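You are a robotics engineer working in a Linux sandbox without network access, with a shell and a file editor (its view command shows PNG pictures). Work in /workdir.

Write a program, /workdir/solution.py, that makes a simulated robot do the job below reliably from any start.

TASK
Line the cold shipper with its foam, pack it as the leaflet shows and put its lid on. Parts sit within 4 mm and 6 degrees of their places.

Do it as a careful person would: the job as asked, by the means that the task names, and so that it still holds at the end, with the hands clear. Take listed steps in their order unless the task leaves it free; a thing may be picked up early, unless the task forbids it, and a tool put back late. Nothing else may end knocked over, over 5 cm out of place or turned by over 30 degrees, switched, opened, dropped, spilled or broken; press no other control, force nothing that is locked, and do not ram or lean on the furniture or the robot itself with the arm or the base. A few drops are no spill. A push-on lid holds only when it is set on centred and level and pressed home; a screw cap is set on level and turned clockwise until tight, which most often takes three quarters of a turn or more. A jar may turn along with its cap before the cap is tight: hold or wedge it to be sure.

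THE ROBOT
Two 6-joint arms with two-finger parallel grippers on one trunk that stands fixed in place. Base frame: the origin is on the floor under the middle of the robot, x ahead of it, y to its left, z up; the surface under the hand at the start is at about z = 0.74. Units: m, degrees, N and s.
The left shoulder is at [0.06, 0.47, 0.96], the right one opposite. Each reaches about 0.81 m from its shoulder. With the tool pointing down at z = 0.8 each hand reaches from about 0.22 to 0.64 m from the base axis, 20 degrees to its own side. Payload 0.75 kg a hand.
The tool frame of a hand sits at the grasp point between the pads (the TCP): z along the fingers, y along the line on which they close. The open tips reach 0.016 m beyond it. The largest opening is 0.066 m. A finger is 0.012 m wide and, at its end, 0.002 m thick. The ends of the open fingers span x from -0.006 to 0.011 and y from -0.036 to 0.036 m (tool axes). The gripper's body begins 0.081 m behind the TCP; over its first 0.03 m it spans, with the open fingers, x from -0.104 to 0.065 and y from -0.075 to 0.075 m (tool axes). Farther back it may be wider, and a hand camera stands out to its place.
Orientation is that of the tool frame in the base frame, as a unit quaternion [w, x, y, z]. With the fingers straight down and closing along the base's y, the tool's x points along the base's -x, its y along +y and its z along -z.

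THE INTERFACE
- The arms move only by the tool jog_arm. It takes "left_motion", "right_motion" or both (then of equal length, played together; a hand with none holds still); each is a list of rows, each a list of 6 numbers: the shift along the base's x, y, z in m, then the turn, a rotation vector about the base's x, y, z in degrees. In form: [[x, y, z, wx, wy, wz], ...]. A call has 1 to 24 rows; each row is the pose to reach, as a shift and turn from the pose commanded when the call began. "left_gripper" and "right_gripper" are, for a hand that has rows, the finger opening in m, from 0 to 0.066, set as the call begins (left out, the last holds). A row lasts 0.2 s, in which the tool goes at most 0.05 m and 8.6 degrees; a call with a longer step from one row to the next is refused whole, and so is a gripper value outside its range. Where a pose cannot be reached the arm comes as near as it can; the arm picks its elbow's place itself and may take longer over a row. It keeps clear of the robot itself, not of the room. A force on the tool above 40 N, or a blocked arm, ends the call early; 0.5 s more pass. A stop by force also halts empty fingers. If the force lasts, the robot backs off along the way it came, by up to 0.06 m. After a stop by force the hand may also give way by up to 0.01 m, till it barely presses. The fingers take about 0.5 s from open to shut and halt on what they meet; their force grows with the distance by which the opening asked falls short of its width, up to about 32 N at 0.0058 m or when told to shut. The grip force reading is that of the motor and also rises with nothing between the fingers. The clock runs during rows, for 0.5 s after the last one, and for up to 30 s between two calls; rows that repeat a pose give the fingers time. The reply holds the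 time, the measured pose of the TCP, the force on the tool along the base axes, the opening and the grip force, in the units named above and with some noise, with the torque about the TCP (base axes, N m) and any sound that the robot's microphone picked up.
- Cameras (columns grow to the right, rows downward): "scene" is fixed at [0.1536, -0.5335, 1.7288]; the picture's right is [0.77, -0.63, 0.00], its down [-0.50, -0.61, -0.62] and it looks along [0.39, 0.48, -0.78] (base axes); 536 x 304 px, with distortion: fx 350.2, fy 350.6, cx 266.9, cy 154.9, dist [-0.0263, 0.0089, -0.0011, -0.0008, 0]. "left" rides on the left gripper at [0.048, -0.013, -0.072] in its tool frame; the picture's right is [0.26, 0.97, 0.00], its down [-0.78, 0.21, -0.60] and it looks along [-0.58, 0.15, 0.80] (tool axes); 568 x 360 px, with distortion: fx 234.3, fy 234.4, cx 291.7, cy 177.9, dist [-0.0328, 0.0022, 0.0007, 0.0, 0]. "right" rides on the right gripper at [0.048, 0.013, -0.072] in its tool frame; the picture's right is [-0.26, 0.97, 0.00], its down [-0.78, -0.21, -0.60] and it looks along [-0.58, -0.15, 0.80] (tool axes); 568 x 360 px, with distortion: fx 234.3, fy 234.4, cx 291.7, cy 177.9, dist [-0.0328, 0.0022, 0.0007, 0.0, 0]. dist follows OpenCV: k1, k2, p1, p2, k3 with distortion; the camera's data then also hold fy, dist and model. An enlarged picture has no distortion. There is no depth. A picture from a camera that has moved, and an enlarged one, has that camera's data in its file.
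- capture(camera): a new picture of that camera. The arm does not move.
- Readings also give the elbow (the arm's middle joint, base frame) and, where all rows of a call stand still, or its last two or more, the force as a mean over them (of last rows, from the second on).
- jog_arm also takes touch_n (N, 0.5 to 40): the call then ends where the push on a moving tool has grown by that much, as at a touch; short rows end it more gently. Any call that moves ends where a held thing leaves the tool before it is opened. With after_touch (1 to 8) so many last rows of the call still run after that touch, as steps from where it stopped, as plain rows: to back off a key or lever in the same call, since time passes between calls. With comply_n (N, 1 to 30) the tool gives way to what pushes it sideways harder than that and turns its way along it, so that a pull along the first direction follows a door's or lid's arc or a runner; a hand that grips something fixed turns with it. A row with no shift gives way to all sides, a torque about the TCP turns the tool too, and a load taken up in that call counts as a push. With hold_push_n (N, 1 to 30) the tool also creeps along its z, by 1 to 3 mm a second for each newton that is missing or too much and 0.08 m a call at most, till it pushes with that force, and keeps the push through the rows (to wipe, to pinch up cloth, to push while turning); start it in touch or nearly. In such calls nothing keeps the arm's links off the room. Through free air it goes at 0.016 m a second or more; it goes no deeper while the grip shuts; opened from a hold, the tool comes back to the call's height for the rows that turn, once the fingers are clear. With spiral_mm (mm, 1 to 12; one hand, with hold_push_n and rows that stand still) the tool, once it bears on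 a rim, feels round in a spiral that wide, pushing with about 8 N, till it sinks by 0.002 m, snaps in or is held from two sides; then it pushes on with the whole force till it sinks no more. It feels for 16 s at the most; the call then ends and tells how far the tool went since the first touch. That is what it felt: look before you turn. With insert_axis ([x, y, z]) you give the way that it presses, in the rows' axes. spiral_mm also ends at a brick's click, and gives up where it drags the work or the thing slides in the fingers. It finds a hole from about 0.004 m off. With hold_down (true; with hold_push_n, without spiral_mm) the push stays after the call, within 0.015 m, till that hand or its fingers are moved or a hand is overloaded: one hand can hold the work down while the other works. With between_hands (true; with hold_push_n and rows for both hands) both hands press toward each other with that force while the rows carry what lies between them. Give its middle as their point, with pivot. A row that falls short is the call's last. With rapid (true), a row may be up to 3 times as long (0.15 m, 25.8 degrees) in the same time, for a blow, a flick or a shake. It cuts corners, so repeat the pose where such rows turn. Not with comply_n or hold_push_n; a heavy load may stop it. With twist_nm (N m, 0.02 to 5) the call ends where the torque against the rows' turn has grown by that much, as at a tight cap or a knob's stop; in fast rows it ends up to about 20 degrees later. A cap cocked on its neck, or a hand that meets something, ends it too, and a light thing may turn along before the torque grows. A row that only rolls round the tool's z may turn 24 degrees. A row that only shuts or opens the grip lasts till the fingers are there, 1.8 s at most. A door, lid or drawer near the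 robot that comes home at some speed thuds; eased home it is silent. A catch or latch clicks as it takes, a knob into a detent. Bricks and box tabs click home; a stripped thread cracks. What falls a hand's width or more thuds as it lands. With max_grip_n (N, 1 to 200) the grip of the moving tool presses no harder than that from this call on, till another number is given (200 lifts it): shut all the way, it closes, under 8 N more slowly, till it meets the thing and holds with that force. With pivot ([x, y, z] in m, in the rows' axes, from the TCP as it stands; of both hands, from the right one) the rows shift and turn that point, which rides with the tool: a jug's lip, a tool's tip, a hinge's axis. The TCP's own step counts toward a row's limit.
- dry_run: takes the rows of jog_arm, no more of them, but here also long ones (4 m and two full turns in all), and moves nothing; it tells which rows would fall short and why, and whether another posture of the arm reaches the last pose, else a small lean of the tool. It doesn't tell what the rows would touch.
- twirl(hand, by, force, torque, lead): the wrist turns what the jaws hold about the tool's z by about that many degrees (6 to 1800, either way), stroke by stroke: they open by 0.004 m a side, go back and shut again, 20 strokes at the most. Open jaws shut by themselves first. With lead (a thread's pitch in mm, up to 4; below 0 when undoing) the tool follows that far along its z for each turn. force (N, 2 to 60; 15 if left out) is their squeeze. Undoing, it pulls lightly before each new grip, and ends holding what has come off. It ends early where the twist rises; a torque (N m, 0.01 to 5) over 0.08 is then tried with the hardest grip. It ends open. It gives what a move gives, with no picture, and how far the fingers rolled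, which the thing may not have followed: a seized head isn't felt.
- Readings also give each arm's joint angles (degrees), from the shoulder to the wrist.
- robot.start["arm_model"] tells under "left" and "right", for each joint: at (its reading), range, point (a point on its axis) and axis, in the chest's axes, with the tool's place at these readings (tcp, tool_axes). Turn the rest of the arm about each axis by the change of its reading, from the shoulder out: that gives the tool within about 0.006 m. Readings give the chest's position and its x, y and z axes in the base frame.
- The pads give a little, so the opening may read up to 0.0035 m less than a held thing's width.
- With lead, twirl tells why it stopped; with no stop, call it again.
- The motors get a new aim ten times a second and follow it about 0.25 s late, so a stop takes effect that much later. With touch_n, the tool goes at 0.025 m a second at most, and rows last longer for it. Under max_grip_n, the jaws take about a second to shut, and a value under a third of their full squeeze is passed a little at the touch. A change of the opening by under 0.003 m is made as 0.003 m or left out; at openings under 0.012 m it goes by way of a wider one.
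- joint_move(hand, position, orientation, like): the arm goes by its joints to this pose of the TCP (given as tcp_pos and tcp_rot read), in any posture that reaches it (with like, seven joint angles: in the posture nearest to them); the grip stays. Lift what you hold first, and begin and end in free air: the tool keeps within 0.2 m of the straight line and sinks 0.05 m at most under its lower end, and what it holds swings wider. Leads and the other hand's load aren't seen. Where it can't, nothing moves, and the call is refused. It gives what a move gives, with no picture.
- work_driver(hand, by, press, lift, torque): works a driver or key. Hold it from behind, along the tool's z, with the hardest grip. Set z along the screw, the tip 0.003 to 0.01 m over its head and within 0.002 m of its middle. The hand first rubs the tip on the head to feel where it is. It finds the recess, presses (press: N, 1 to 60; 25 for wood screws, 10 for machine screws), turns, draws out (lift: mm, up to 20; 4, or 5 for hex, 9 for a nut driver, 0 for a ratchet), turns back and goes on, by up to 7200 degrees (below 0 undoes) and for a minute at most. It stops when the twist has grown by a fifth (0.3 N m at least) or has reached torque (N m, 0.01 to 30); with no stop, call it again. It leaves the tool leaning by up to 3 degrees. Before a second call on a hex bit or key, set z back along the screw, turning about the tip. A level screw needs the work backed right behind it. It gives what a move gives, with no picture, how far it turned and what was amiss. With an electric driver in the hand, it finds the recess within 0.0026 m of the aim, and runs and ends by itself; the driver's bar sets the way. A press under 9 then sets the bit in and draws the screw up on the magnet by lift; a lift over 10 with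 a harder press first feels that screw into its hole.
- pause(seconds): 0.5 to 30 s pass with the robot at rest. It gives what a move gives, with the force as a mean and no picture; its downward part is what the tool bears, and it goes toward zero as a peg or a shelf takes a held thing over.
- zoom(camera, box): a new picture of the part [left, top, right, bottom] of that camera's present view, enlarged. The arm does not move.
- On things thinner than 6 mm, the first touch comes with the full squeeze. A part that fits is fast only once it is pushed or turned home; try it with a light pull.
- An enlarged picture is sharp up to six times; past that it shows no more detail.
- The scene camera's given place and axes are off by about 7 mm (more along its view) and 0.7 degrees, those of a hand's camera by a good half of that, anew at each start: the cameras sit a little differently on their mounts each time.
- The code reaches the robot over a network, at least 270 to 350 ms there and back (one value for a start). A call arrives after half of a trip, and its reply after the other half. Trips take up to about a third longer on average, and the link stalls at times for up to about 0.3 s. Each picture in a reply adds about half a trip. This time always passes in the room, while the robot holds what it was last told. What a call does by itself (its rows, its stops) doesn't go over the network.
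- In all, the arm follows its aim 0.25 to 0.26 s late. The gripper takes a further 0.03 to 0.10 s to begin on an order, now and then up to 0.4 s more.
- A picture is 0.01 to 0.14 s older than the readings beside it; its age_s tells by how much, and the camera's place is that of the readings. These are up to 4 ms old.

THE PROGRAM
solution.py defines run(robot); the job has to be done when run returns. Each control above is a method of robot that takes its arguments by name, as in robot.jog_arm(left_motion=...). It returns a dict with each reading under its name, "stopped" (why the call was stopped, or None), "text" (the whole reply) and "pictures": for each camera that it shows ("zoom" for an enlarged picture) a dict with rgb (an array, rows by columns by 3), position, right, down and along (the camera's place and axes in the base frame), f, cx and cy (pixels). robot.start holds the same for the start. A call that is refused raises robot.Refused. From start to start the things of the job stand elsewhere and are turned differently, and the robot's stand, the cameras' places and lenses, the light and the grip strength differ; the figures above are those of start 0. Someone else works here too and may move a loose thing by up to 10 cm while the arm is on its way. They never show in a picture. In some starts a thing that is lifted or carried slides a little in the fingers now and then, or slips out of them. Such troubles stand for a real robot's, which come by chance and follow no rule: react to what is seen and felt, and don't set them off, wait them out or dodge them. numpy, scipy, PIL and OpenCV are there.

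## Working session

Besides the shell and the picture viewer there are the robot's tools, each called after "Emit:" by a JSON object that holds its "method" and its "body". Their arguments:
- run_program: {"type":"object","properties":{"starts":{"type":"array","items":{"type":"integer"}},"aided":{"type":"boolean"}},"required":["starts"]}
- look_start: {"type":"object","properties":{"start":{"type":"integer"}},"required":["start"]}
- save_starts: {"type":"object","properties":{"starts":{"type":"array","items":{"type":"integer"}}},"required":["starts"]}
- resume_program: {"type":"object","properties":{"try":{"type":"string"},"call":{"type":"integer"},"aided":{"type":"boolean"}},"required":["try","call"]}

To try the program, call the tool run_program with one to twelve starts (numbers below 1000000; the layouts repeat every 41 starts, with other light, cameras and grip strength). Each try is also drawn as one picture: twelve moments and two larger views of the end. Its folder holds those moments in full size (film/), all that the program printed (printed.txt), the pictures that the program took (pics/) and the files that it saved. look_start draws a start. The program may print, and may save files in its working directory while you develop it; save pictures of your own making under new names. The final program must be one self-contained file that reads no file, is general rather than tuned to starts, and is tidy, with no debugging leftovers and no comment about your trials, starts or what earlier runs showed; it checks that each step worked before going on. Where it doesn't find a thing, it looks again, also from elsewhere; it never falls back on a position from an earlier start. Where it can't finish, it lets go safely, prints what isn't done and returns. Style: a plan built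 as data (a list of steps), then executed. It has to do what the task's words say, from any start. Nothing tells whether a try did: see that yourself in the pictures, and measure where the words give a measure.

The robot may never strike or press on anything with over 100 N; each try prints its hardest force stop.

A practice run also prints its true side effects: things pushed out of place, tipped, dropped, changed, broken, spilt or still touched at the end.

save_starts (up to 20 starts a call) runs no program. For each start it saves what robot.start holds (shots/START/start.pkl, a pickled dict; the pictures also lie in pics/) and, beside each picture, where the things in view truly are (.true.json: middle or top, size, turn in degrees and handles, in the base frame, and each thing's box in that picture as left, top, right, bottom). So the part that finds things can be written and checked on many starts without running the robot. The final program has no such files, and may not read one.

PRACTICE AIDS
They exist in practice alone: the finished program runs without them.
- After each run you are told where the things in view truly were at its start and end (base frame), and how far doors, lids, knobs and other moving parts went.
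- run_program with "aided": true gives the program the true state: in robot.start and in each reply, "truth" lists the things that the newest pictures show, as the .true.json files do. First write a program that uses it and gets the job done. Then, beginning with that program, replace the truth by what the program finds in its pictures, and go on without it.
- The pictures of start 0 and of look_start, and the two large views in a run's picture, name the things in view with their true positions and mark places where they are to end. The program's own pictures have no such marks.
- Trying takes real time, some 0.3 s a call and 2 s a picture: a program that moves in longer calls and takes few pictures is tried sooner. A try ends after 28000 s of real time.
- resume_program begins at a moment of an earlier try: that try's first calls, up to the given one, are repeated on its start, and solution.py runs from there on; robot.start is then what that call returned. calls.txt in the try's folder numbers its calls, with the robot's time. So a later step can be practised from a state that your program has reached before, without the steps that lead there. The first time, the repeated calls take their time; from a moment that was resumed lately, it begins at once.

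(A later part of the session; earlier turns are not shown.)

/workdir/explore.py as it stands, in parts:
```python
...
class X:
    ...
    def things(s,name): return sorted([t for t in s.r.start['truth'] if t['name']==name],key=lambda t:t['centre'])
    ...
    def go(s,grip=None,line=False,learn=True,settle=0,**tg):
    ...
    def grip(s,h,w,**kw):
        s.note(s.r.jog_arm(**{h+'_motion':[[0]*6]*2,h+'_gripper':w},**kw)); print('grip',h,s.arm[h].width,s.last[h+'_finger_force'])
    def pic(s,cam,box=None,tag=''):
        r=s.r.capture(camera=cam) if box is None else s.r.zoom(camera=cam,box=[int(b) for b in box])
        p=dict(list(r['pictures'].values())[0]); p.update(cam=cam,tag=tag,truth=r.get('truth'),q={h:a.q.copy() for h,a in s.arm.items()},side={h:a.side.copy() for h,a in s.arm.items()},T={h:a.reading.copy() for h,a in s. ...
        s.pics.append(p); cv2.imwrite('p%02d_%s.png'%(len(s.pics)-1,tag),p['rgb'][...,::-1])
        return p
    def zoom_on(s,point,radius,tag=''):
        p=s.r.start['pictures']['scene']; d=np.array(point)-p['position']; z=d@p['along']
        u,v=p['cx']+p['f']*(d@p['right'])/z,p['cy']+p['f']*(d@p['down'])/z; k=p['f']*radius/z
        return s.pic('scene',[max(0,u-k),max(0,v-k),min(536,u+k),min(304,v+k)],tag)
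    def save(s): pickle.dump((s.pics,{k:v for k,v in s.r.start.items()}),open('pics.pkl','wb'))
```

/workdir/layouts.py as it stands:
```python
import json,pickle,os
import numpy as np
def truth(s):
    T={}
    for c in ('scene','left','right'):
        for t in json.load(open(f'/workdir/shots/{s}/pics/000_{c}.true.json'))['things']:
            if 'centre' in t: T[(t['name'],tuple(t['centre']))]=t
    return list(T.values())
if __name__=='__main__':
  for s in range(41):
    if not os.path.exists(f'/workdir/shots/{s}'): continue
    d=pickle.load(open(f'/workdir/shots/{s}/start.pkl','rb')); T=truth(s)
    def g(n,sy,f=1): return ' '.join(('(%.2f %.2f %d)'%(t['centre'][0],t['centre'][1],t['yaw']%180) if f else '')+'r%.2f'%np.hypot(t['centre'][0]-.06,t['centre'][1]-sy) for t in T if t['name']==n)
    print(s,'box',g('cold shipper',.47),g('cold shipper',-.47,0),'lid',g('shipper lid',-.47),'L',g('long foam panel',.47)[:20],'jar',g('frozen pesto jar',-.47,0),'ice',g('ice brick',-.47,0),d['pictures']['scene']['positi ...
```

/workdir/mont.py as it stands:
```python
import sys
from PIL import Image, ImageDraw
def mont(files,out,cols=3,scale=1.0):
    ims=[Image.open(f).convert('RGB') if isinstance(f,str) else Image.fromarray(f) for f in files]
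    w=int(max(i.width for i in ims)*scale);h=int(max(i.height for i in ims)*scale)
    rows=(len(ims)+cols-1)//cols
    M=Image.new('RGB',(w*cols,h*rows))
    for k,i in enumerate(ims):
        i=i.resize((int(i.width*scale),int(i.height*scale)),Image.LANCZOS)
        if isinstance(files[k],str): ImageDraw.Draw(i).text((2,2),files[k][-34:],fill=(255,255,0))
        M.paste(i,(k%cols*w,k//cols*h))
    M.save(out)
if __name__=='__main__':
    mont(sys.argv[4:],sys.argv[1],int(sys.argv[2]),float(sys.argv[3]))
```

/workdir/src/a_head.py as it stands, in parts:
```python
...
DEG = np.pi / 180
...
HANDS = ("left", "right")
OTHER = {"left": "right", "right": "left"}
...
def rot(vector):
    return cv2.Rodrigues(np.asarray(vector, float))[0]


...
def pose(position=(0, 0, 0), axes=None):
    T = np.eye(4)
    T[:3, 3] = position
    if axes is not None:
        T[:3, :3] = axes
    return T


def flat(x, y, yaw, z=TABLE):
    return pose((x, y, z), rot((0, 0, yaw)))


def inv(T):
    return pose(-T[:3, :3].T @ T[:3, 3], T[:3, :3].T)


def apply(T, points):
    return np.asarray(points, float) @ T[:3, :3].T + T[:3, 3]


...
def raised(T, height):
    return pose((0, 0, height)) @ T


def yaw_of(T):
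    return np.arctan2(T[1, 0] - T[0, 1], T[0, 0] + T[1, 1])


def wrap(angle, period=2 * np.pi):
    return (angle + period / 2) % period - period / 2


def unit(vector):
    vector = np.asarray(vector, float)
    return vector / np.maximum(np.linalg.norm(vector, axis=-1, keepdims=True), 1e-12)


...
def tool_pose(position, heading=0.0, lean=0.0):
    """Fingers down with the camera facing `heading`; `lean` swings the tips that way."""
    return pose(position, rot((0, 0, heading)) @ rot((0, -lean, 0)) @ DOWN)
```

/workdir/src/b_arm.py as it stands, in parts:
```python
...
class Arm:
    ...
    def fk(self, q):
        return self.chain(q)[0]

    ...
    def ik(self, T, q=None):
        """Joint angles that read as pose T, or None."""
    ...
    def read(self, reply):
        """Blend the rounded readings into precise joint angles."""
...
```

Emit:
{"method": "run_program", "body": {"starts": [0], "aided": true}}

```text
start 0: the program ran to its end; ended at 33 s after 22 calls; force stops 0; side effects: none; picture: runs/007_start0/film.png
truly, at the start (base frame, m): cold shipper middle [0.44, 0.048, 0.781], turned -7.0 degrees; foam floor pad middle [0.391, 0.381, 0.784], turned -84.0 degrees; long foam panel middle [0.64, 0.38, 0.788], turned -90.0 degrees; short foam panel middle [0.53, 0.444, 0.788], turned -90.0 degrees; ice brick middle [0.509, -0.118, 0.784], turned -85.0 degrees; frozen pesto jar middle [0.499, -0.294, 0.781], turned 72.0 degrees; long foam panel middle [0.585, 0.38, 0.788], turned -90.0 degrees; short foam panel middle [0.53, 0.316, 0.788], turned -90.0 degrees; ice brick middle [0.4, -0.111, 0.784], turned -76.0 degrees; frozen pesto jar middle [0.323, -0.246, 0.781], turned -32.0 degrees; shipper lid middle [0.744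, -0.284, 0.768], turned -98.0 degrees; frozen sausage stromboli middle [0.525, -0.458, 0.756], turned -87.0 degrees
truly, at the end (base frame, m): cold shipper middle [0.397, 0.132, 0.781], turned 28.0 degrees; foam floor pad middle [0.391, 0.381, 0.784], turned -84.0 degrees; long foam panel middle [0.64, 0.38, 0.788], turned -90.0 degrees; short foam panel middle [0.53, 0.444, 0.788], turned -90.0 degrees; ice brick middle [0.509, -0.118, 0.784], turned -85.0 degrees; frozen pesto jar middle [0.499, -0.294, 0.781], turned 72.0 degrees; long foam panel middle [0.585, 0.38, 0.788], turned -90.0 degrees; short foam panel middle [0.53, 0.316, 0.788], turned -90.0 degrees; ice brick middle [0.4, -0.111, 0.784], turned -76.0 degrees; frozen pesto jar middle [0.323, -0.246, 0.781], turned -32.0 degrees; shipper lid middle [0.744, -0.284, 0.768], turned -98.0 degrees; frozen sausage stromboli middle [0.525, -0.458, 0.756], turned -87.0 degrees; brown pizza box lid flap middle [0.48, -0.542, 0.741], turned to 0.0 degrees (shut 90.0, open 0.0); cold shipper leaflet middle [0.789, 0.192, 0.873], turned -92.0 degrees
truly, parts that move: brown pizza box lid flap turns from 90 (shut) to 0 (open) degrees: 0 at the start, 0 to 0 on the way, 0 at the end; brown pizza box left lid wing turns from 90 (shut) to 0 (open) degrees: 0 at the start, 0 to 0 on the way, 0 at the end
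left err [ -4.6   2.4 -13.7   1.2   1.3   0.3] lag [[-0.38, -1.69, -1.0, -0.27, -0.08, -0.59], [0.16, -0.13, -0.16, 0.2, 0.22, -0.09]] [-8.1, 6.3, -0.1] 0.0659
right err [-2.1 -0.3 -4.3 -0.4  0.9 -0.1] lag [[-0.38, -1.15, -0.59, -0.19, -0.39, -0.48], [0.16, 0.41, 0.25, 0.31, -0.09, 0.02]] [6.2, 5.1, 1.1] 0.0659
left err [ 0.6  1.3 -2.7  0.6  0.3 -0.2] lag [[-0.34, -2.08, -0.75, -0.08, -0.2, -0.46], [0.18, -0.28, -0.07, 0.27, -0.1, -0.04]] [0.5, -0.2, -4.8] 0.0659
right err [-1.9 -0.4 -1.7  0.   0.4  0.2] lag [[-0.33, -1.12, -0.9, -0.29, -0.47, -0.22], [0.18, 0.42, 0.25, 0.05, -0.12, 0.12]] [-0.6, 0.1, -4.7] 0.0659
left err [ 0.2 -0.   0.5 -0.2 -0.1 -0.1] lag [[-0.34, -1.98, -0.79, -0.1, -0.1, -0.46], [0.19, -0.24, -0.17, 0.21, -0.01, 0.12]] [10.5, -7.5, -0.8] 0.0659
right err [-0.7 -0.7 -1.1 -0.1  0.   0.2] lag [[-0.33, -1.12, -1.09, -0.29, -0.41, -0.22], [0.24, 0.42, 0.18, 0.05, -0.1, 0.44]] [-5.3, -2.6, -2.0] 0.0659
left err [-0.5  0.6 -2.5  0.2  0.3  0.1] lag [[-0.32, -2.06, -0.83, -0.1, -0.14, -0.5], [0.2, -0.45, -0.18, 0.21, -0.05, 0.1]] [-8.5, 7.7, -1.1] 0.0659
left err [ 1.  -0.4  0.2 -0.3  0.1  0.1] lag [[-0.2, -2.11, -0.79, -0.1, -0.08, -0.39], [0.24, -0.47, -0.07, 0.21, 0.01, 0.14]] [10.1, -9.2, -1.1] 0.0659
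left err [-1.  -0.5  1.  -0.  -0.  -0.1] lag [[-0.23, -1.97, -0.82, -0.1, -0.1, -0.4], [0.15, -0.41, -0.16, 0.22, 0.01, 0.11]] [9.2, -8.1, -2.1] 0.0659
left err [-0.9  0.5 -2.2  0.2  0.4  0.1] lag [[-0.23, -2.04, -0.83, -0.14, -0.22, -0.4], [0.17, -0.59, -0.18, 0.13, -0.03, 0.11]] [-3.3, 4.2, 1.1] 0.0659
left err [-1.1  0.3 -0.5  0.1  0.1  0. ] lag [[-0.3, -2.03, -0.96, -0.14, -0.24, -0.48], [0.17, -0.57, -0.23, 0.14, -0.09, 0.11]] [-7.8, 6.6, 0.4] 0.0659
left err [ 0.2 -1.3  0.7 -0.2 -0.2 -0.1] lag [[-0.33, -2.03, -0.89, -0.14, -0.2, -0.48], [0.1, -0.53, -0.2, 0.14, 0.03, 0.09]] [-8.0, 7.8, 0.1] 0.0659
left err [ 1.7 -1.3  1.1 -0.1 -0.3  0. ] lag [[-0.33, -2.13, -0.5, -0.01, -0.28, -0.53], [0.08, -0.64, 0.19, 0.19, -0.06, -0.02]] [1.2, -0.9, 2.8] 0.0659
grip left 0.0023 16.1
left err [ 0.1  1.   1.1 -0.3 -0.1 -0. ] lag [[-0.28, -1.84, -0.8, -0.07, -0.05, -0.28], [0.21, -0.35, -0.12, 0.08, 0.18, 0.22]] [6.4, -6.1, -4.7] 0.0023
grip left 0.0304 0.1
left err [-1.   0.6  0.3 -0.  -0.1 -0.2] lag [[-0.3, -1.62, -1.07, -0.05, 0.07, -0.25], [0.17, -0.13, -0.38, 0.1, 0.29, 0.32]] [0.1, 0.5, -4.7] 0.0304
```

```bash
cd /workdir && d=$(ls -d runs/*|tail -1); head -8 $d/printed.txt; python3 mont.py m.png 3 0.8 $d/p*_*.png
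```

```text
left err [ -4.6   2.4 -13.7   1.2   1.3   0.3] lag [[-0.38, -1.69, -1.0, -0.27, -0.08, -0.59], [0.16, -0.13, -0.16, 0.2, 0.22, -0.09]] [-8.1, 6.3, -0.1] 0.0659
right err [-2.1 -0.3 -4.3 -0.4  0.9 -0.1] lag [[-0.38, -1.15, -0.59, -0.19, -0.39, -0.48], [0.16, 0.41, 0.25, 0.31, -0.09, 0.02]] [6.2, 5.1, 1.1] 0.0659
left err [ 0.6  1.3 -2.7  0.6  0.3 -0.2] lag [[-0.34, -2.08, -0.75, -0.08, -0.2, -0.46], [0.18, -0.28, -0.07, 0.27, -0.1, -0.04]] [0.5, -0.2, -4.8] 0.0659
right err [-1.9 -0.4 -1.7  0.   0.4  0.2] lag [[-0.33, -1.12, -0.9, -0.29, -0.47, -0.22], [0.18, 0.42, 0.25, 0.05, -0.12, 0.12]] [-0.6, 0.1, -4.7] 0.0659
left err [ 0.2 -0.   0.5 -0.2 -0.1 -0.1] lag [[-0.34, -1.98, -0.79, -0.1, -0.1, -0.46], [0.19, -0.24, -0.17, 0.21, -0.01, 0.12]] [10.5, -7.5, -0.8] 0.0659
right err [-0.7 -0.7 -1.1 -0.1  0.   0.2] lag [[-0.33, -1.12, -1.09, -0.29, -0.41, -0.22], [0.24, 0.42, 0.18, 0.05, -0.1, 0.44]] [-5.3, -2.6, -2.0] 0.0659
left err [-0.5  0.6 -2.5  0.2  0.3  0.1] lag [[-0.32, -2.06, -0.83, -0.1, -0.14, -0.5], [0.2, -0.45, -0.18, 0.21, -0.05, 0.1]] [-8.5, 7.7, -1.1] 0.0659
left err [ 1.  -0.4  0.2 -0.3  0.1  0.1] lag [[-0.2, -2.11, -0.79, -0.1, -0.08, -0.39], [0.24, -0.47, -0.07, 0.21, 0.01, 0.14]] [10.1, -9.2, -1.1] 0.0659
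```

View /workdir/m.png

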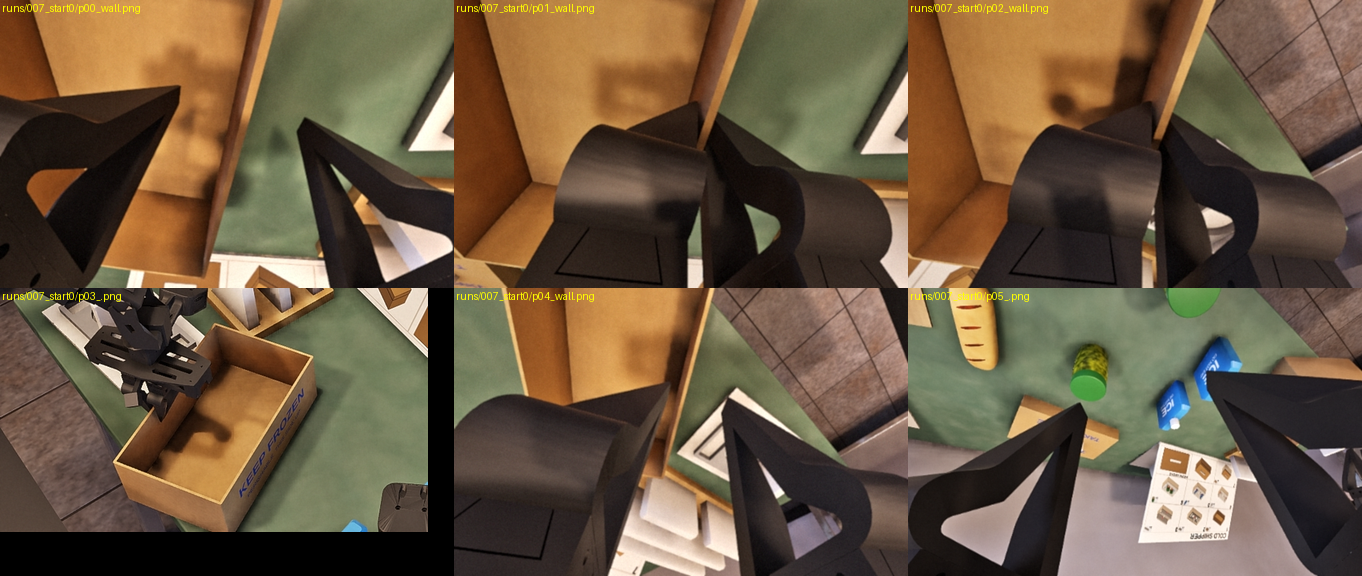

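```bash
cd /workdir && python3 - <<'E'
s=open('explore.py').read()
i=s.index("    def zoom_on"); j=s.index("    def save")
s=s[:i]+'''    def zoom_on(s,point,radius,tag='',cam='scene'):
        p=s.r.start['pictures'][cam]; C=pose(p['position'],np.c_[p['right'],p['down'],p['along']])
        if cam!='scene': C=s.arm[cam].reading@inv(s.arm[cam].home)@C
        d=apply(inv(C),point); z=d[2]; H,W=p['rgb'].shape[:2]
        u,v=p['cx']+p['f']*d[0]/z,p['cy']+p['f']*d[1]/z; k=p['f']*radius/z
        try: return s.pic(cam,[max(0,u-k),max(0,v-k),min(W,u+k),min(H,v+k)],tag)
        except s.r.Refused as e: print('refused',e,u,v)
'''+s[j:]
open('explore.py','w').write(s)
E
cat > solution.py <<'E'
import sys; sys.path.insert(0,'/workdir')
from explore import *
def run(robot):
    x=X(robot)
    def P(n,i=0):
        b=x.things(n)[i]; return flat(*b['centre'][:2],b['yaw']*DEG)
    def one(h,name,O,z,hd,r,mid):
        o=OTHER[h]; sg=1 if h=='left' else -1
        hd=wrap(yaw_of(O)+hd+sg*30*DEG,np.pi)-sg*30*DEG
        G=tool_pose(O[:3,3]+[0,0,z],hd,0)
        x.go(**{h:tool_pose((0.25,sg*0.55,1.0)),o:tool_pose((0.33,-sg*0.2,1.0),sg*60*DEG,30*DEG)})
        x.zoom_on(O[:3,3]+[0,0,mid],r,name+'_table')
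        x.go(grip=0.066,settle=1,**{h:raised(G,0.06)}); x.pic(h,tag=name+'_above')
        x.go(line=True,**{h:G}); x.pic(h,tag=name+'_at')
        x.grip(h,0.0); x.go(line=True,**{h:raised(G,0.10)}); x.pic(h,tag=name+'_held')
        for k,(hh,ll) in enumerate(((0,0),(-sg*90*DEG,0),(-sg*70*DEG,50*DEG))):
            S=tool_pose((0.36,sg*0.09,1.0),hh,ll)
            x.go(**{h:S,o:tool_pose((0.35,-sg*0.13,0.96),sg*80*DEG,65*DEG)})
            c=apply(x.arm[h].reading,(0,0,z-mid))
            x.zoom_on(c,r,name+'_side',o)
            if k==2: x.zoom_on(c,r,name+'_under'); x.pic(h,tag=name+'_held')
        x.go(**{h:raised(G,0.10)}); x.go(line=True,**{h:raised(G,0.03)}); x.go(line=True,**{h:G}); x.grip(h,0.066); x.go(line=True,**{h:raised(G,0.10)})
    one('left','pad',P('foam floor pad'),0.07,90*DEG,0.10,0.03)
    one('right','brick',P('ice brick',1),0.062,90*DEG,0.06,0.045)
    j=P('frozen pesto jar',1); j[:3,:3]=np.eye(3)
    one('right','jar',j,0.066,0,0.06,0.04)
    one('right','lid',P('shipper lid'),0.054,0,0.10,0.025)
    one('left','short',P('short foam panel'),0.078,0,0.07,0.05)
    one('left','long',P('long foam panel'),0.078,0,0.09,0.05)
    x.save()
E
```

```text
(no output)
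```

Emit:
{"method": "run_program", "body": {"starts": [7], "aided": true}}

```text
start 7: the program ran to its end; ended at 323 s after 153 calls; force stops 0; side effects: none; picture: runs/008_start7/film.png
truly, at the start (base frame, m): cold shipper middle [0.51, -0.012, 0.781], turned -98.0 degrees; foam floor pad middle [0.368, 0.26, 0.784], turned -90.0 degrees; long foam panel middle [0.59, 0.28, 0.788], turned -90.0 degrees; short foam panel middle [0.48, 0.344, 0.788], turned -90.0 degrees; ice brick middle [0.344, -0.202, 0.784], turned -84.0 degrees; frozen pesto jar middle [0.376, -0.377, 0.781], turned -167.0 degrees; long foam panel middle [0.535, 0.28, 0.788], turned -90.0 degrees; short foam panel middle [0.48, 0.216, 0.788], turned -90.0 degrees; ice brick middle [0.393, -0.264, 0.784], turned -81.0 degrees; frozen pesto jar middle [0.358, -0.124, 0.781], turned 100.0 degrees; shipper lid middle [0.566, -0.347, 0.768], turned -91.0 degrees
truly, at the end (base frame, m): cold shipper middle [0.51, -0.012, 0.781], turned -98.0 degrees; foam floor pad middle [0.369, 0.264, 0.784], turned -90.0 degrees; long foam panel middle [0.59, 0.28, 0.788], turned -90.0 degrees; short foam panel middle [0.48, 0.344, 0.788], turned -90.0 degrees; ice brick middle [0.344, -0.202, 0.784], turned -84.0 degrees; frozen pesto jar middle [0.377, -0.381, 0.781], turned -161.0 degrees; long foam panel middle [0.54, 0.292, 0.815], turned -88.0 degrees; short foam panel middle [0.522, 0.21, 0.765], turned -97.0 degrees; ice brick middle [0.393, -0.265, 0.784], turned -80.0 degrees; frozen pesto jar middle [0.358, -0.124, 0.781], turned 100.0 degrees; shipper lid middle [0.569, -0.351, 0.768], turned -90.0 degrees; cold shipper leaflet middle [0.754, 0.035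, 0.873], turned -82.0 degrees
truly, parts that move: brown pizza box lid flap turns from 90 (shut) to 0 (open) degrees: 0 at the start, 0 to 0 on the way, 0 at the end; brown pizza box left lid wing turns from 90 (shut) to 0 (open) degrees: 0 at the start, 0 to 0 on the way, 0 at the end; brown pizza box lid turns from 90 (shut) to 0 (open) degrees: -0 at the start, -0 to -0 on the way, -0 at the end; brown pizza box right lid wing turns from 90 (shut) to 0 (open) degrees: 0 at the start, 0 to 0 on the way, 0 at the end
grip left 0.0086 32.4
grip left 0.0659 0.1
grip right 0.0214 33.2
grip right 0.0659 0.0
grip right 0.0525 32.7
grip right 0.0659 0.1
grip right 0.0149 32.9
grip right 0.0659 0.1
grip left 0.0092 32.9
grip left 0.0657 0.1
grip left 0.0099 32.9
grip left 0.0659 0.2
```

```bash
cd /workdir && d=$(ls -d runs/*|tail -1); python3 mont.py m.png 3 1 $d/p*_side.png
```

```text
(no output)
```

View /workdir/m.png

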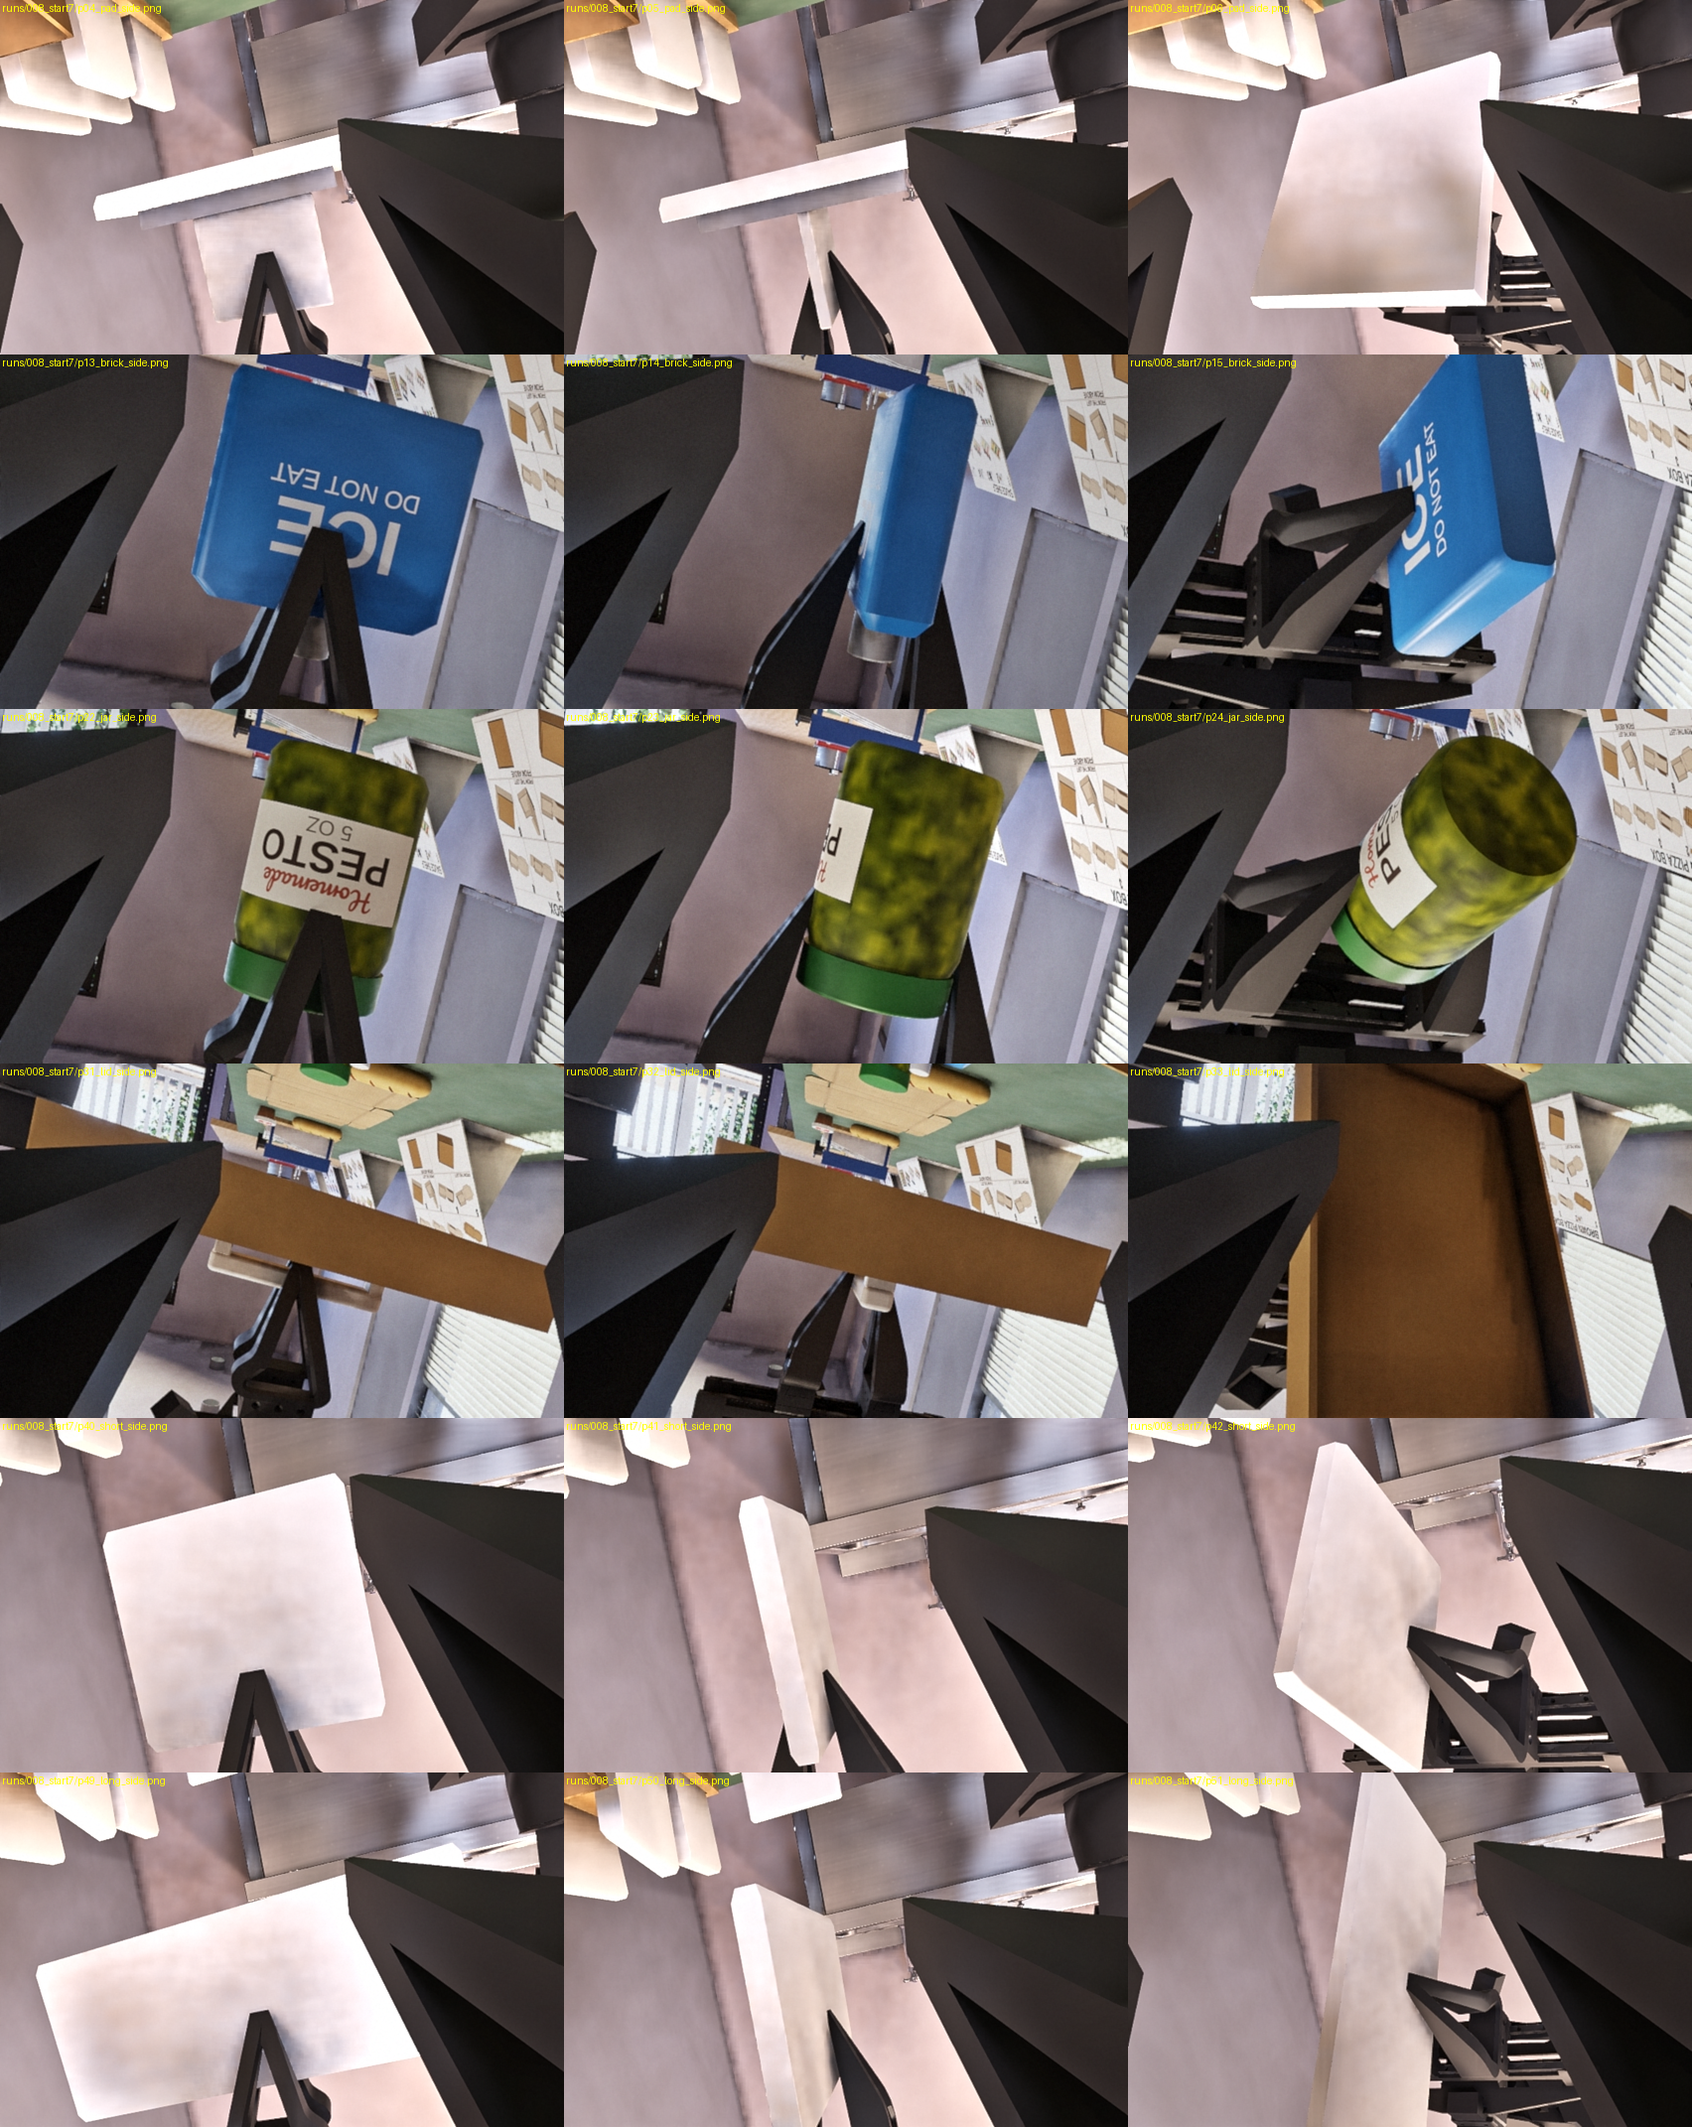

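```bash
cd /workdir
d=runs/008_start7; python3 mont.py m.png 4 0.85 $d/p*_table.png $d/p*_at.png $(ls $d/p*_held.png | awk 'NR%2') $d/p*lid_under.png $d/p*pad_under.png
```

```text
(no output)
```

View /workdir/m.png

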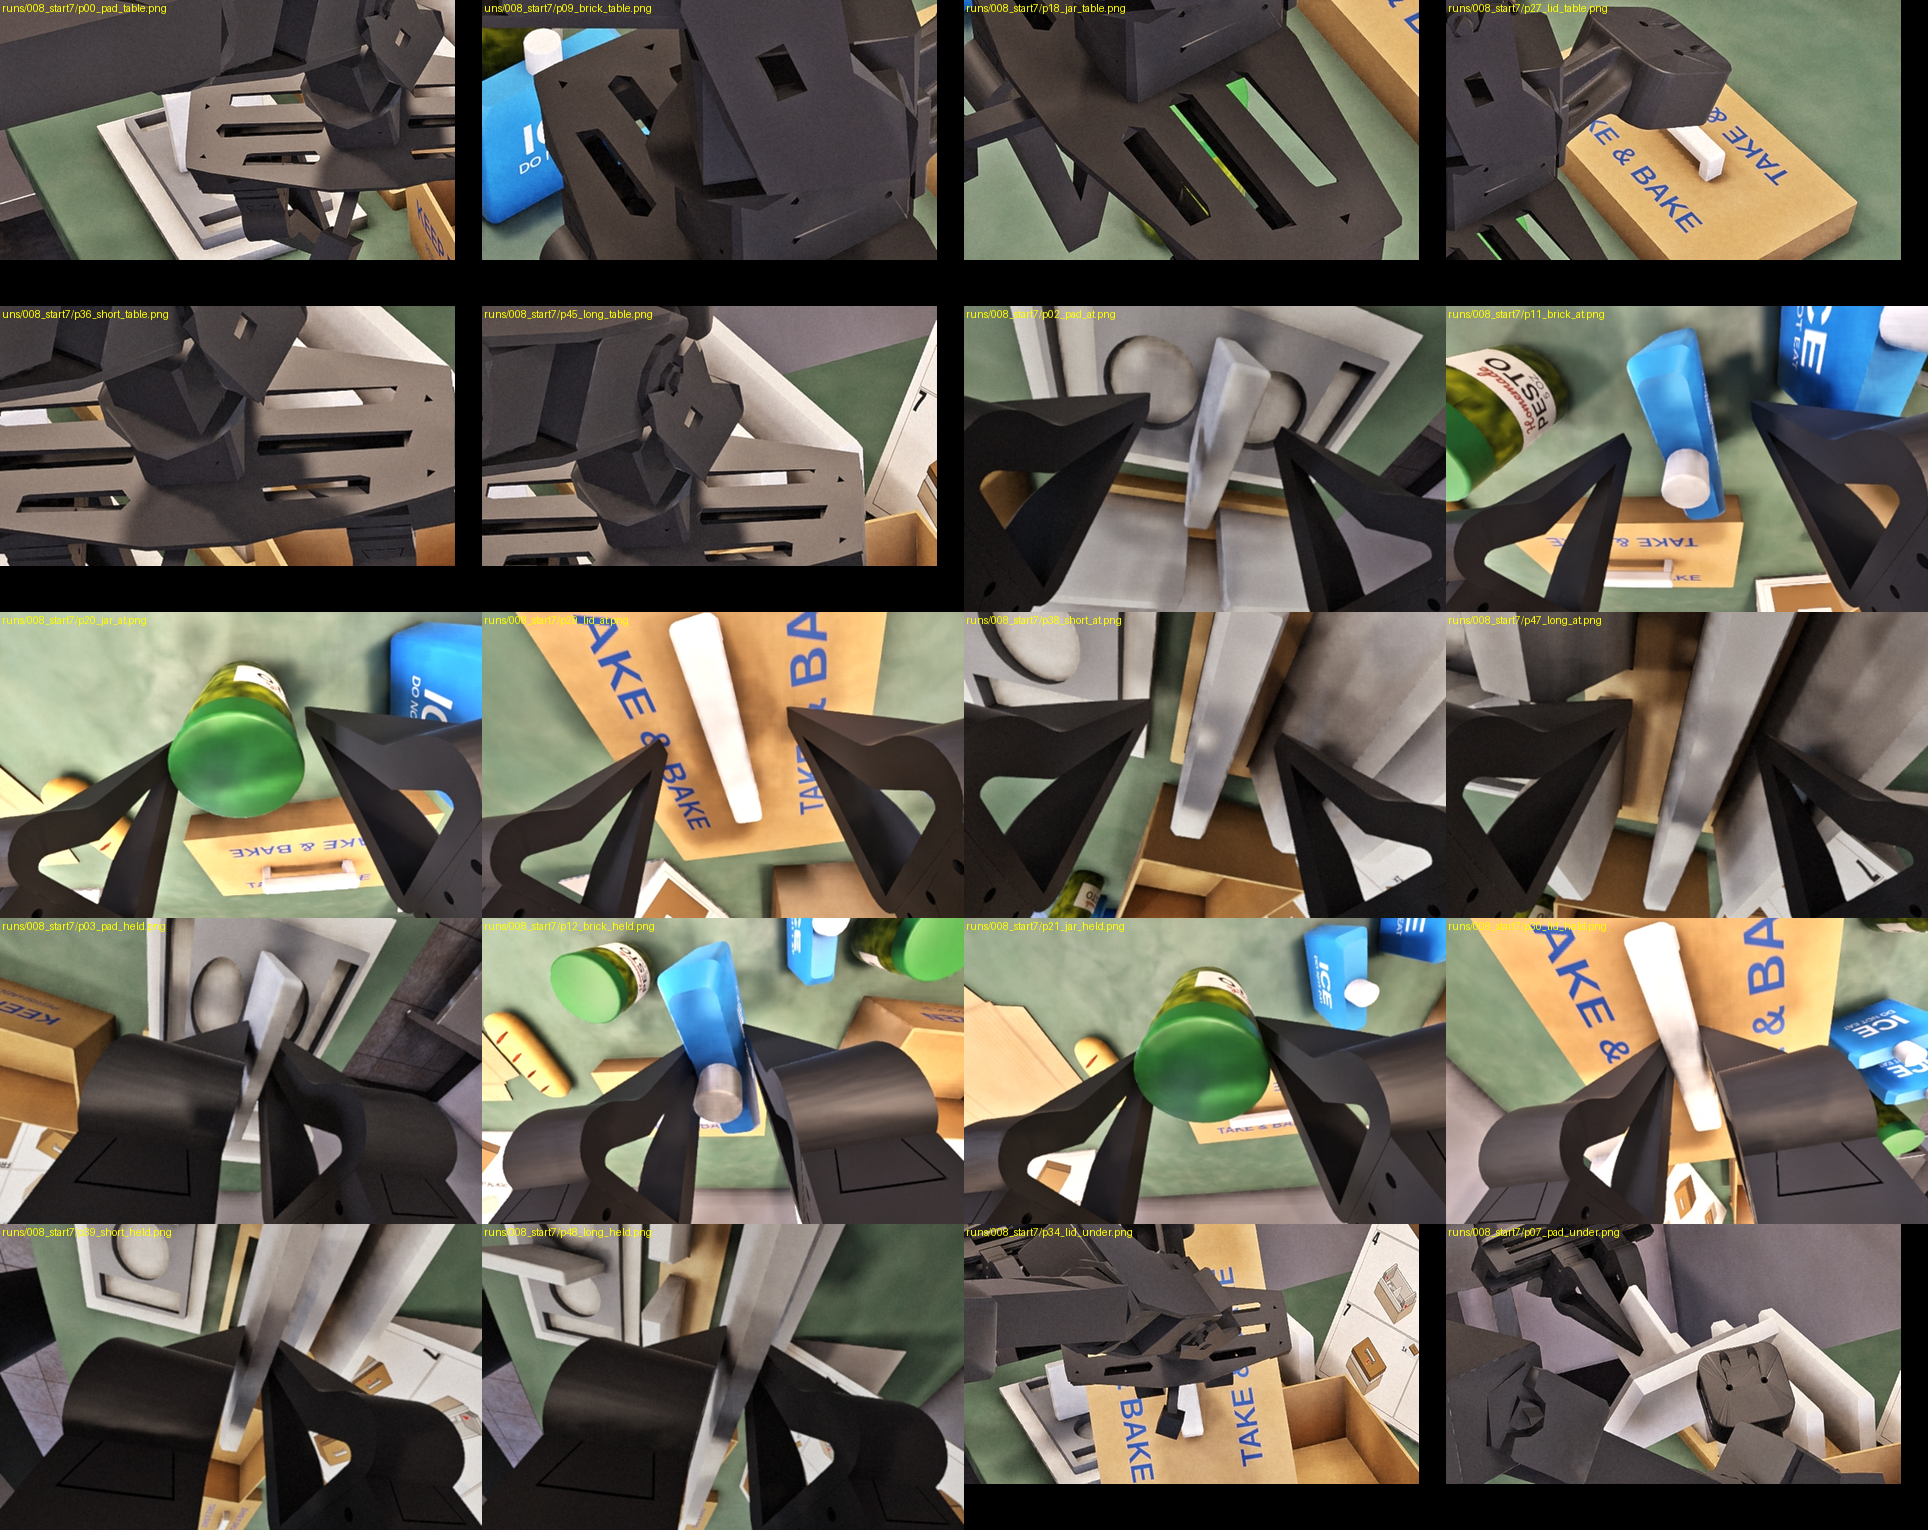

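```bash
cd /workdir
cat > solution.py <<'E'
import sys; sys.path.insert(0,'/workdir')
from explore import *
def run(robot):
    x=X(robot); rng=np.random.default_rng(int(abs(robot.start['left_tcp_pos'][0])*1e4))
    x.go(left=tool_pose((0.22,0.68,1.0),50*DEG),right=tool_pose((0.22,-0.68,1.0),-50*DEG))
    x.pic('scene',tag='all')
    for t in robot.start['truth']:
        if t['name'] in ('cold shipper','foam floor pad','shipper lid','long foam panel','ice brick','frozen pesto jar'):
            x.zoom_on(t['centre'],0.15 if t['size'][0]>0.2 else 0.08,'z')
    for k in range(16):
        tg={}
        for h,sg in (('left',1),('right',-1)):
            while 1:
                c=[t for t in robot.start['truth'] if t['name'] in (('cold shipper','foam floor pad','short foam panel') if sg>0 else ('cold shipper','shipper lid','ice brick'))]
                c=np.array(c[rng.integers(len(c))]['centre'])
                T=tool_pose((0,0,0),rng.uniform(-130,70)*sg*DEG,rng.uniform(-25,35)*DEG)
                T=T@pose(axes=rot((rng.normal()*0.15,0,0)))
                T[:3,3]=c-apply(T,np.array([0.048,0,-0.072])+unit([-0.35,0,0.93])*rng.uniform(0.2,0.36))
                if T[2,3]>0.885 and T[1,3]*sg>0.125 and T[0,3]<0.56 and x.arm[h].ik(T) is not None: break
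            tg[h]=T
        x.go(**{h:tool_pose((0.38,0.25*sg,1.02),-sg*30*DEG) for h,sg in (('left',1),('right',-1))})
        x.go(grip=[0.066,0.066,0.04,0.015][k%4],**tg)
        x.pic('left',tag='v'); x.pic('right',tag='v')
        if k%2:
            x.go(**{h:x.arm[h].fk(x.arm[h].q-x.arm[h].side*1.5*DEG*np.array([1,.5,.5,1.5,1.5,2])) for h in HANDS})
            x.pic('left',tag='w'); x.pic('right',tag='w')
    x.save()
E
```

```text
(no output)
```

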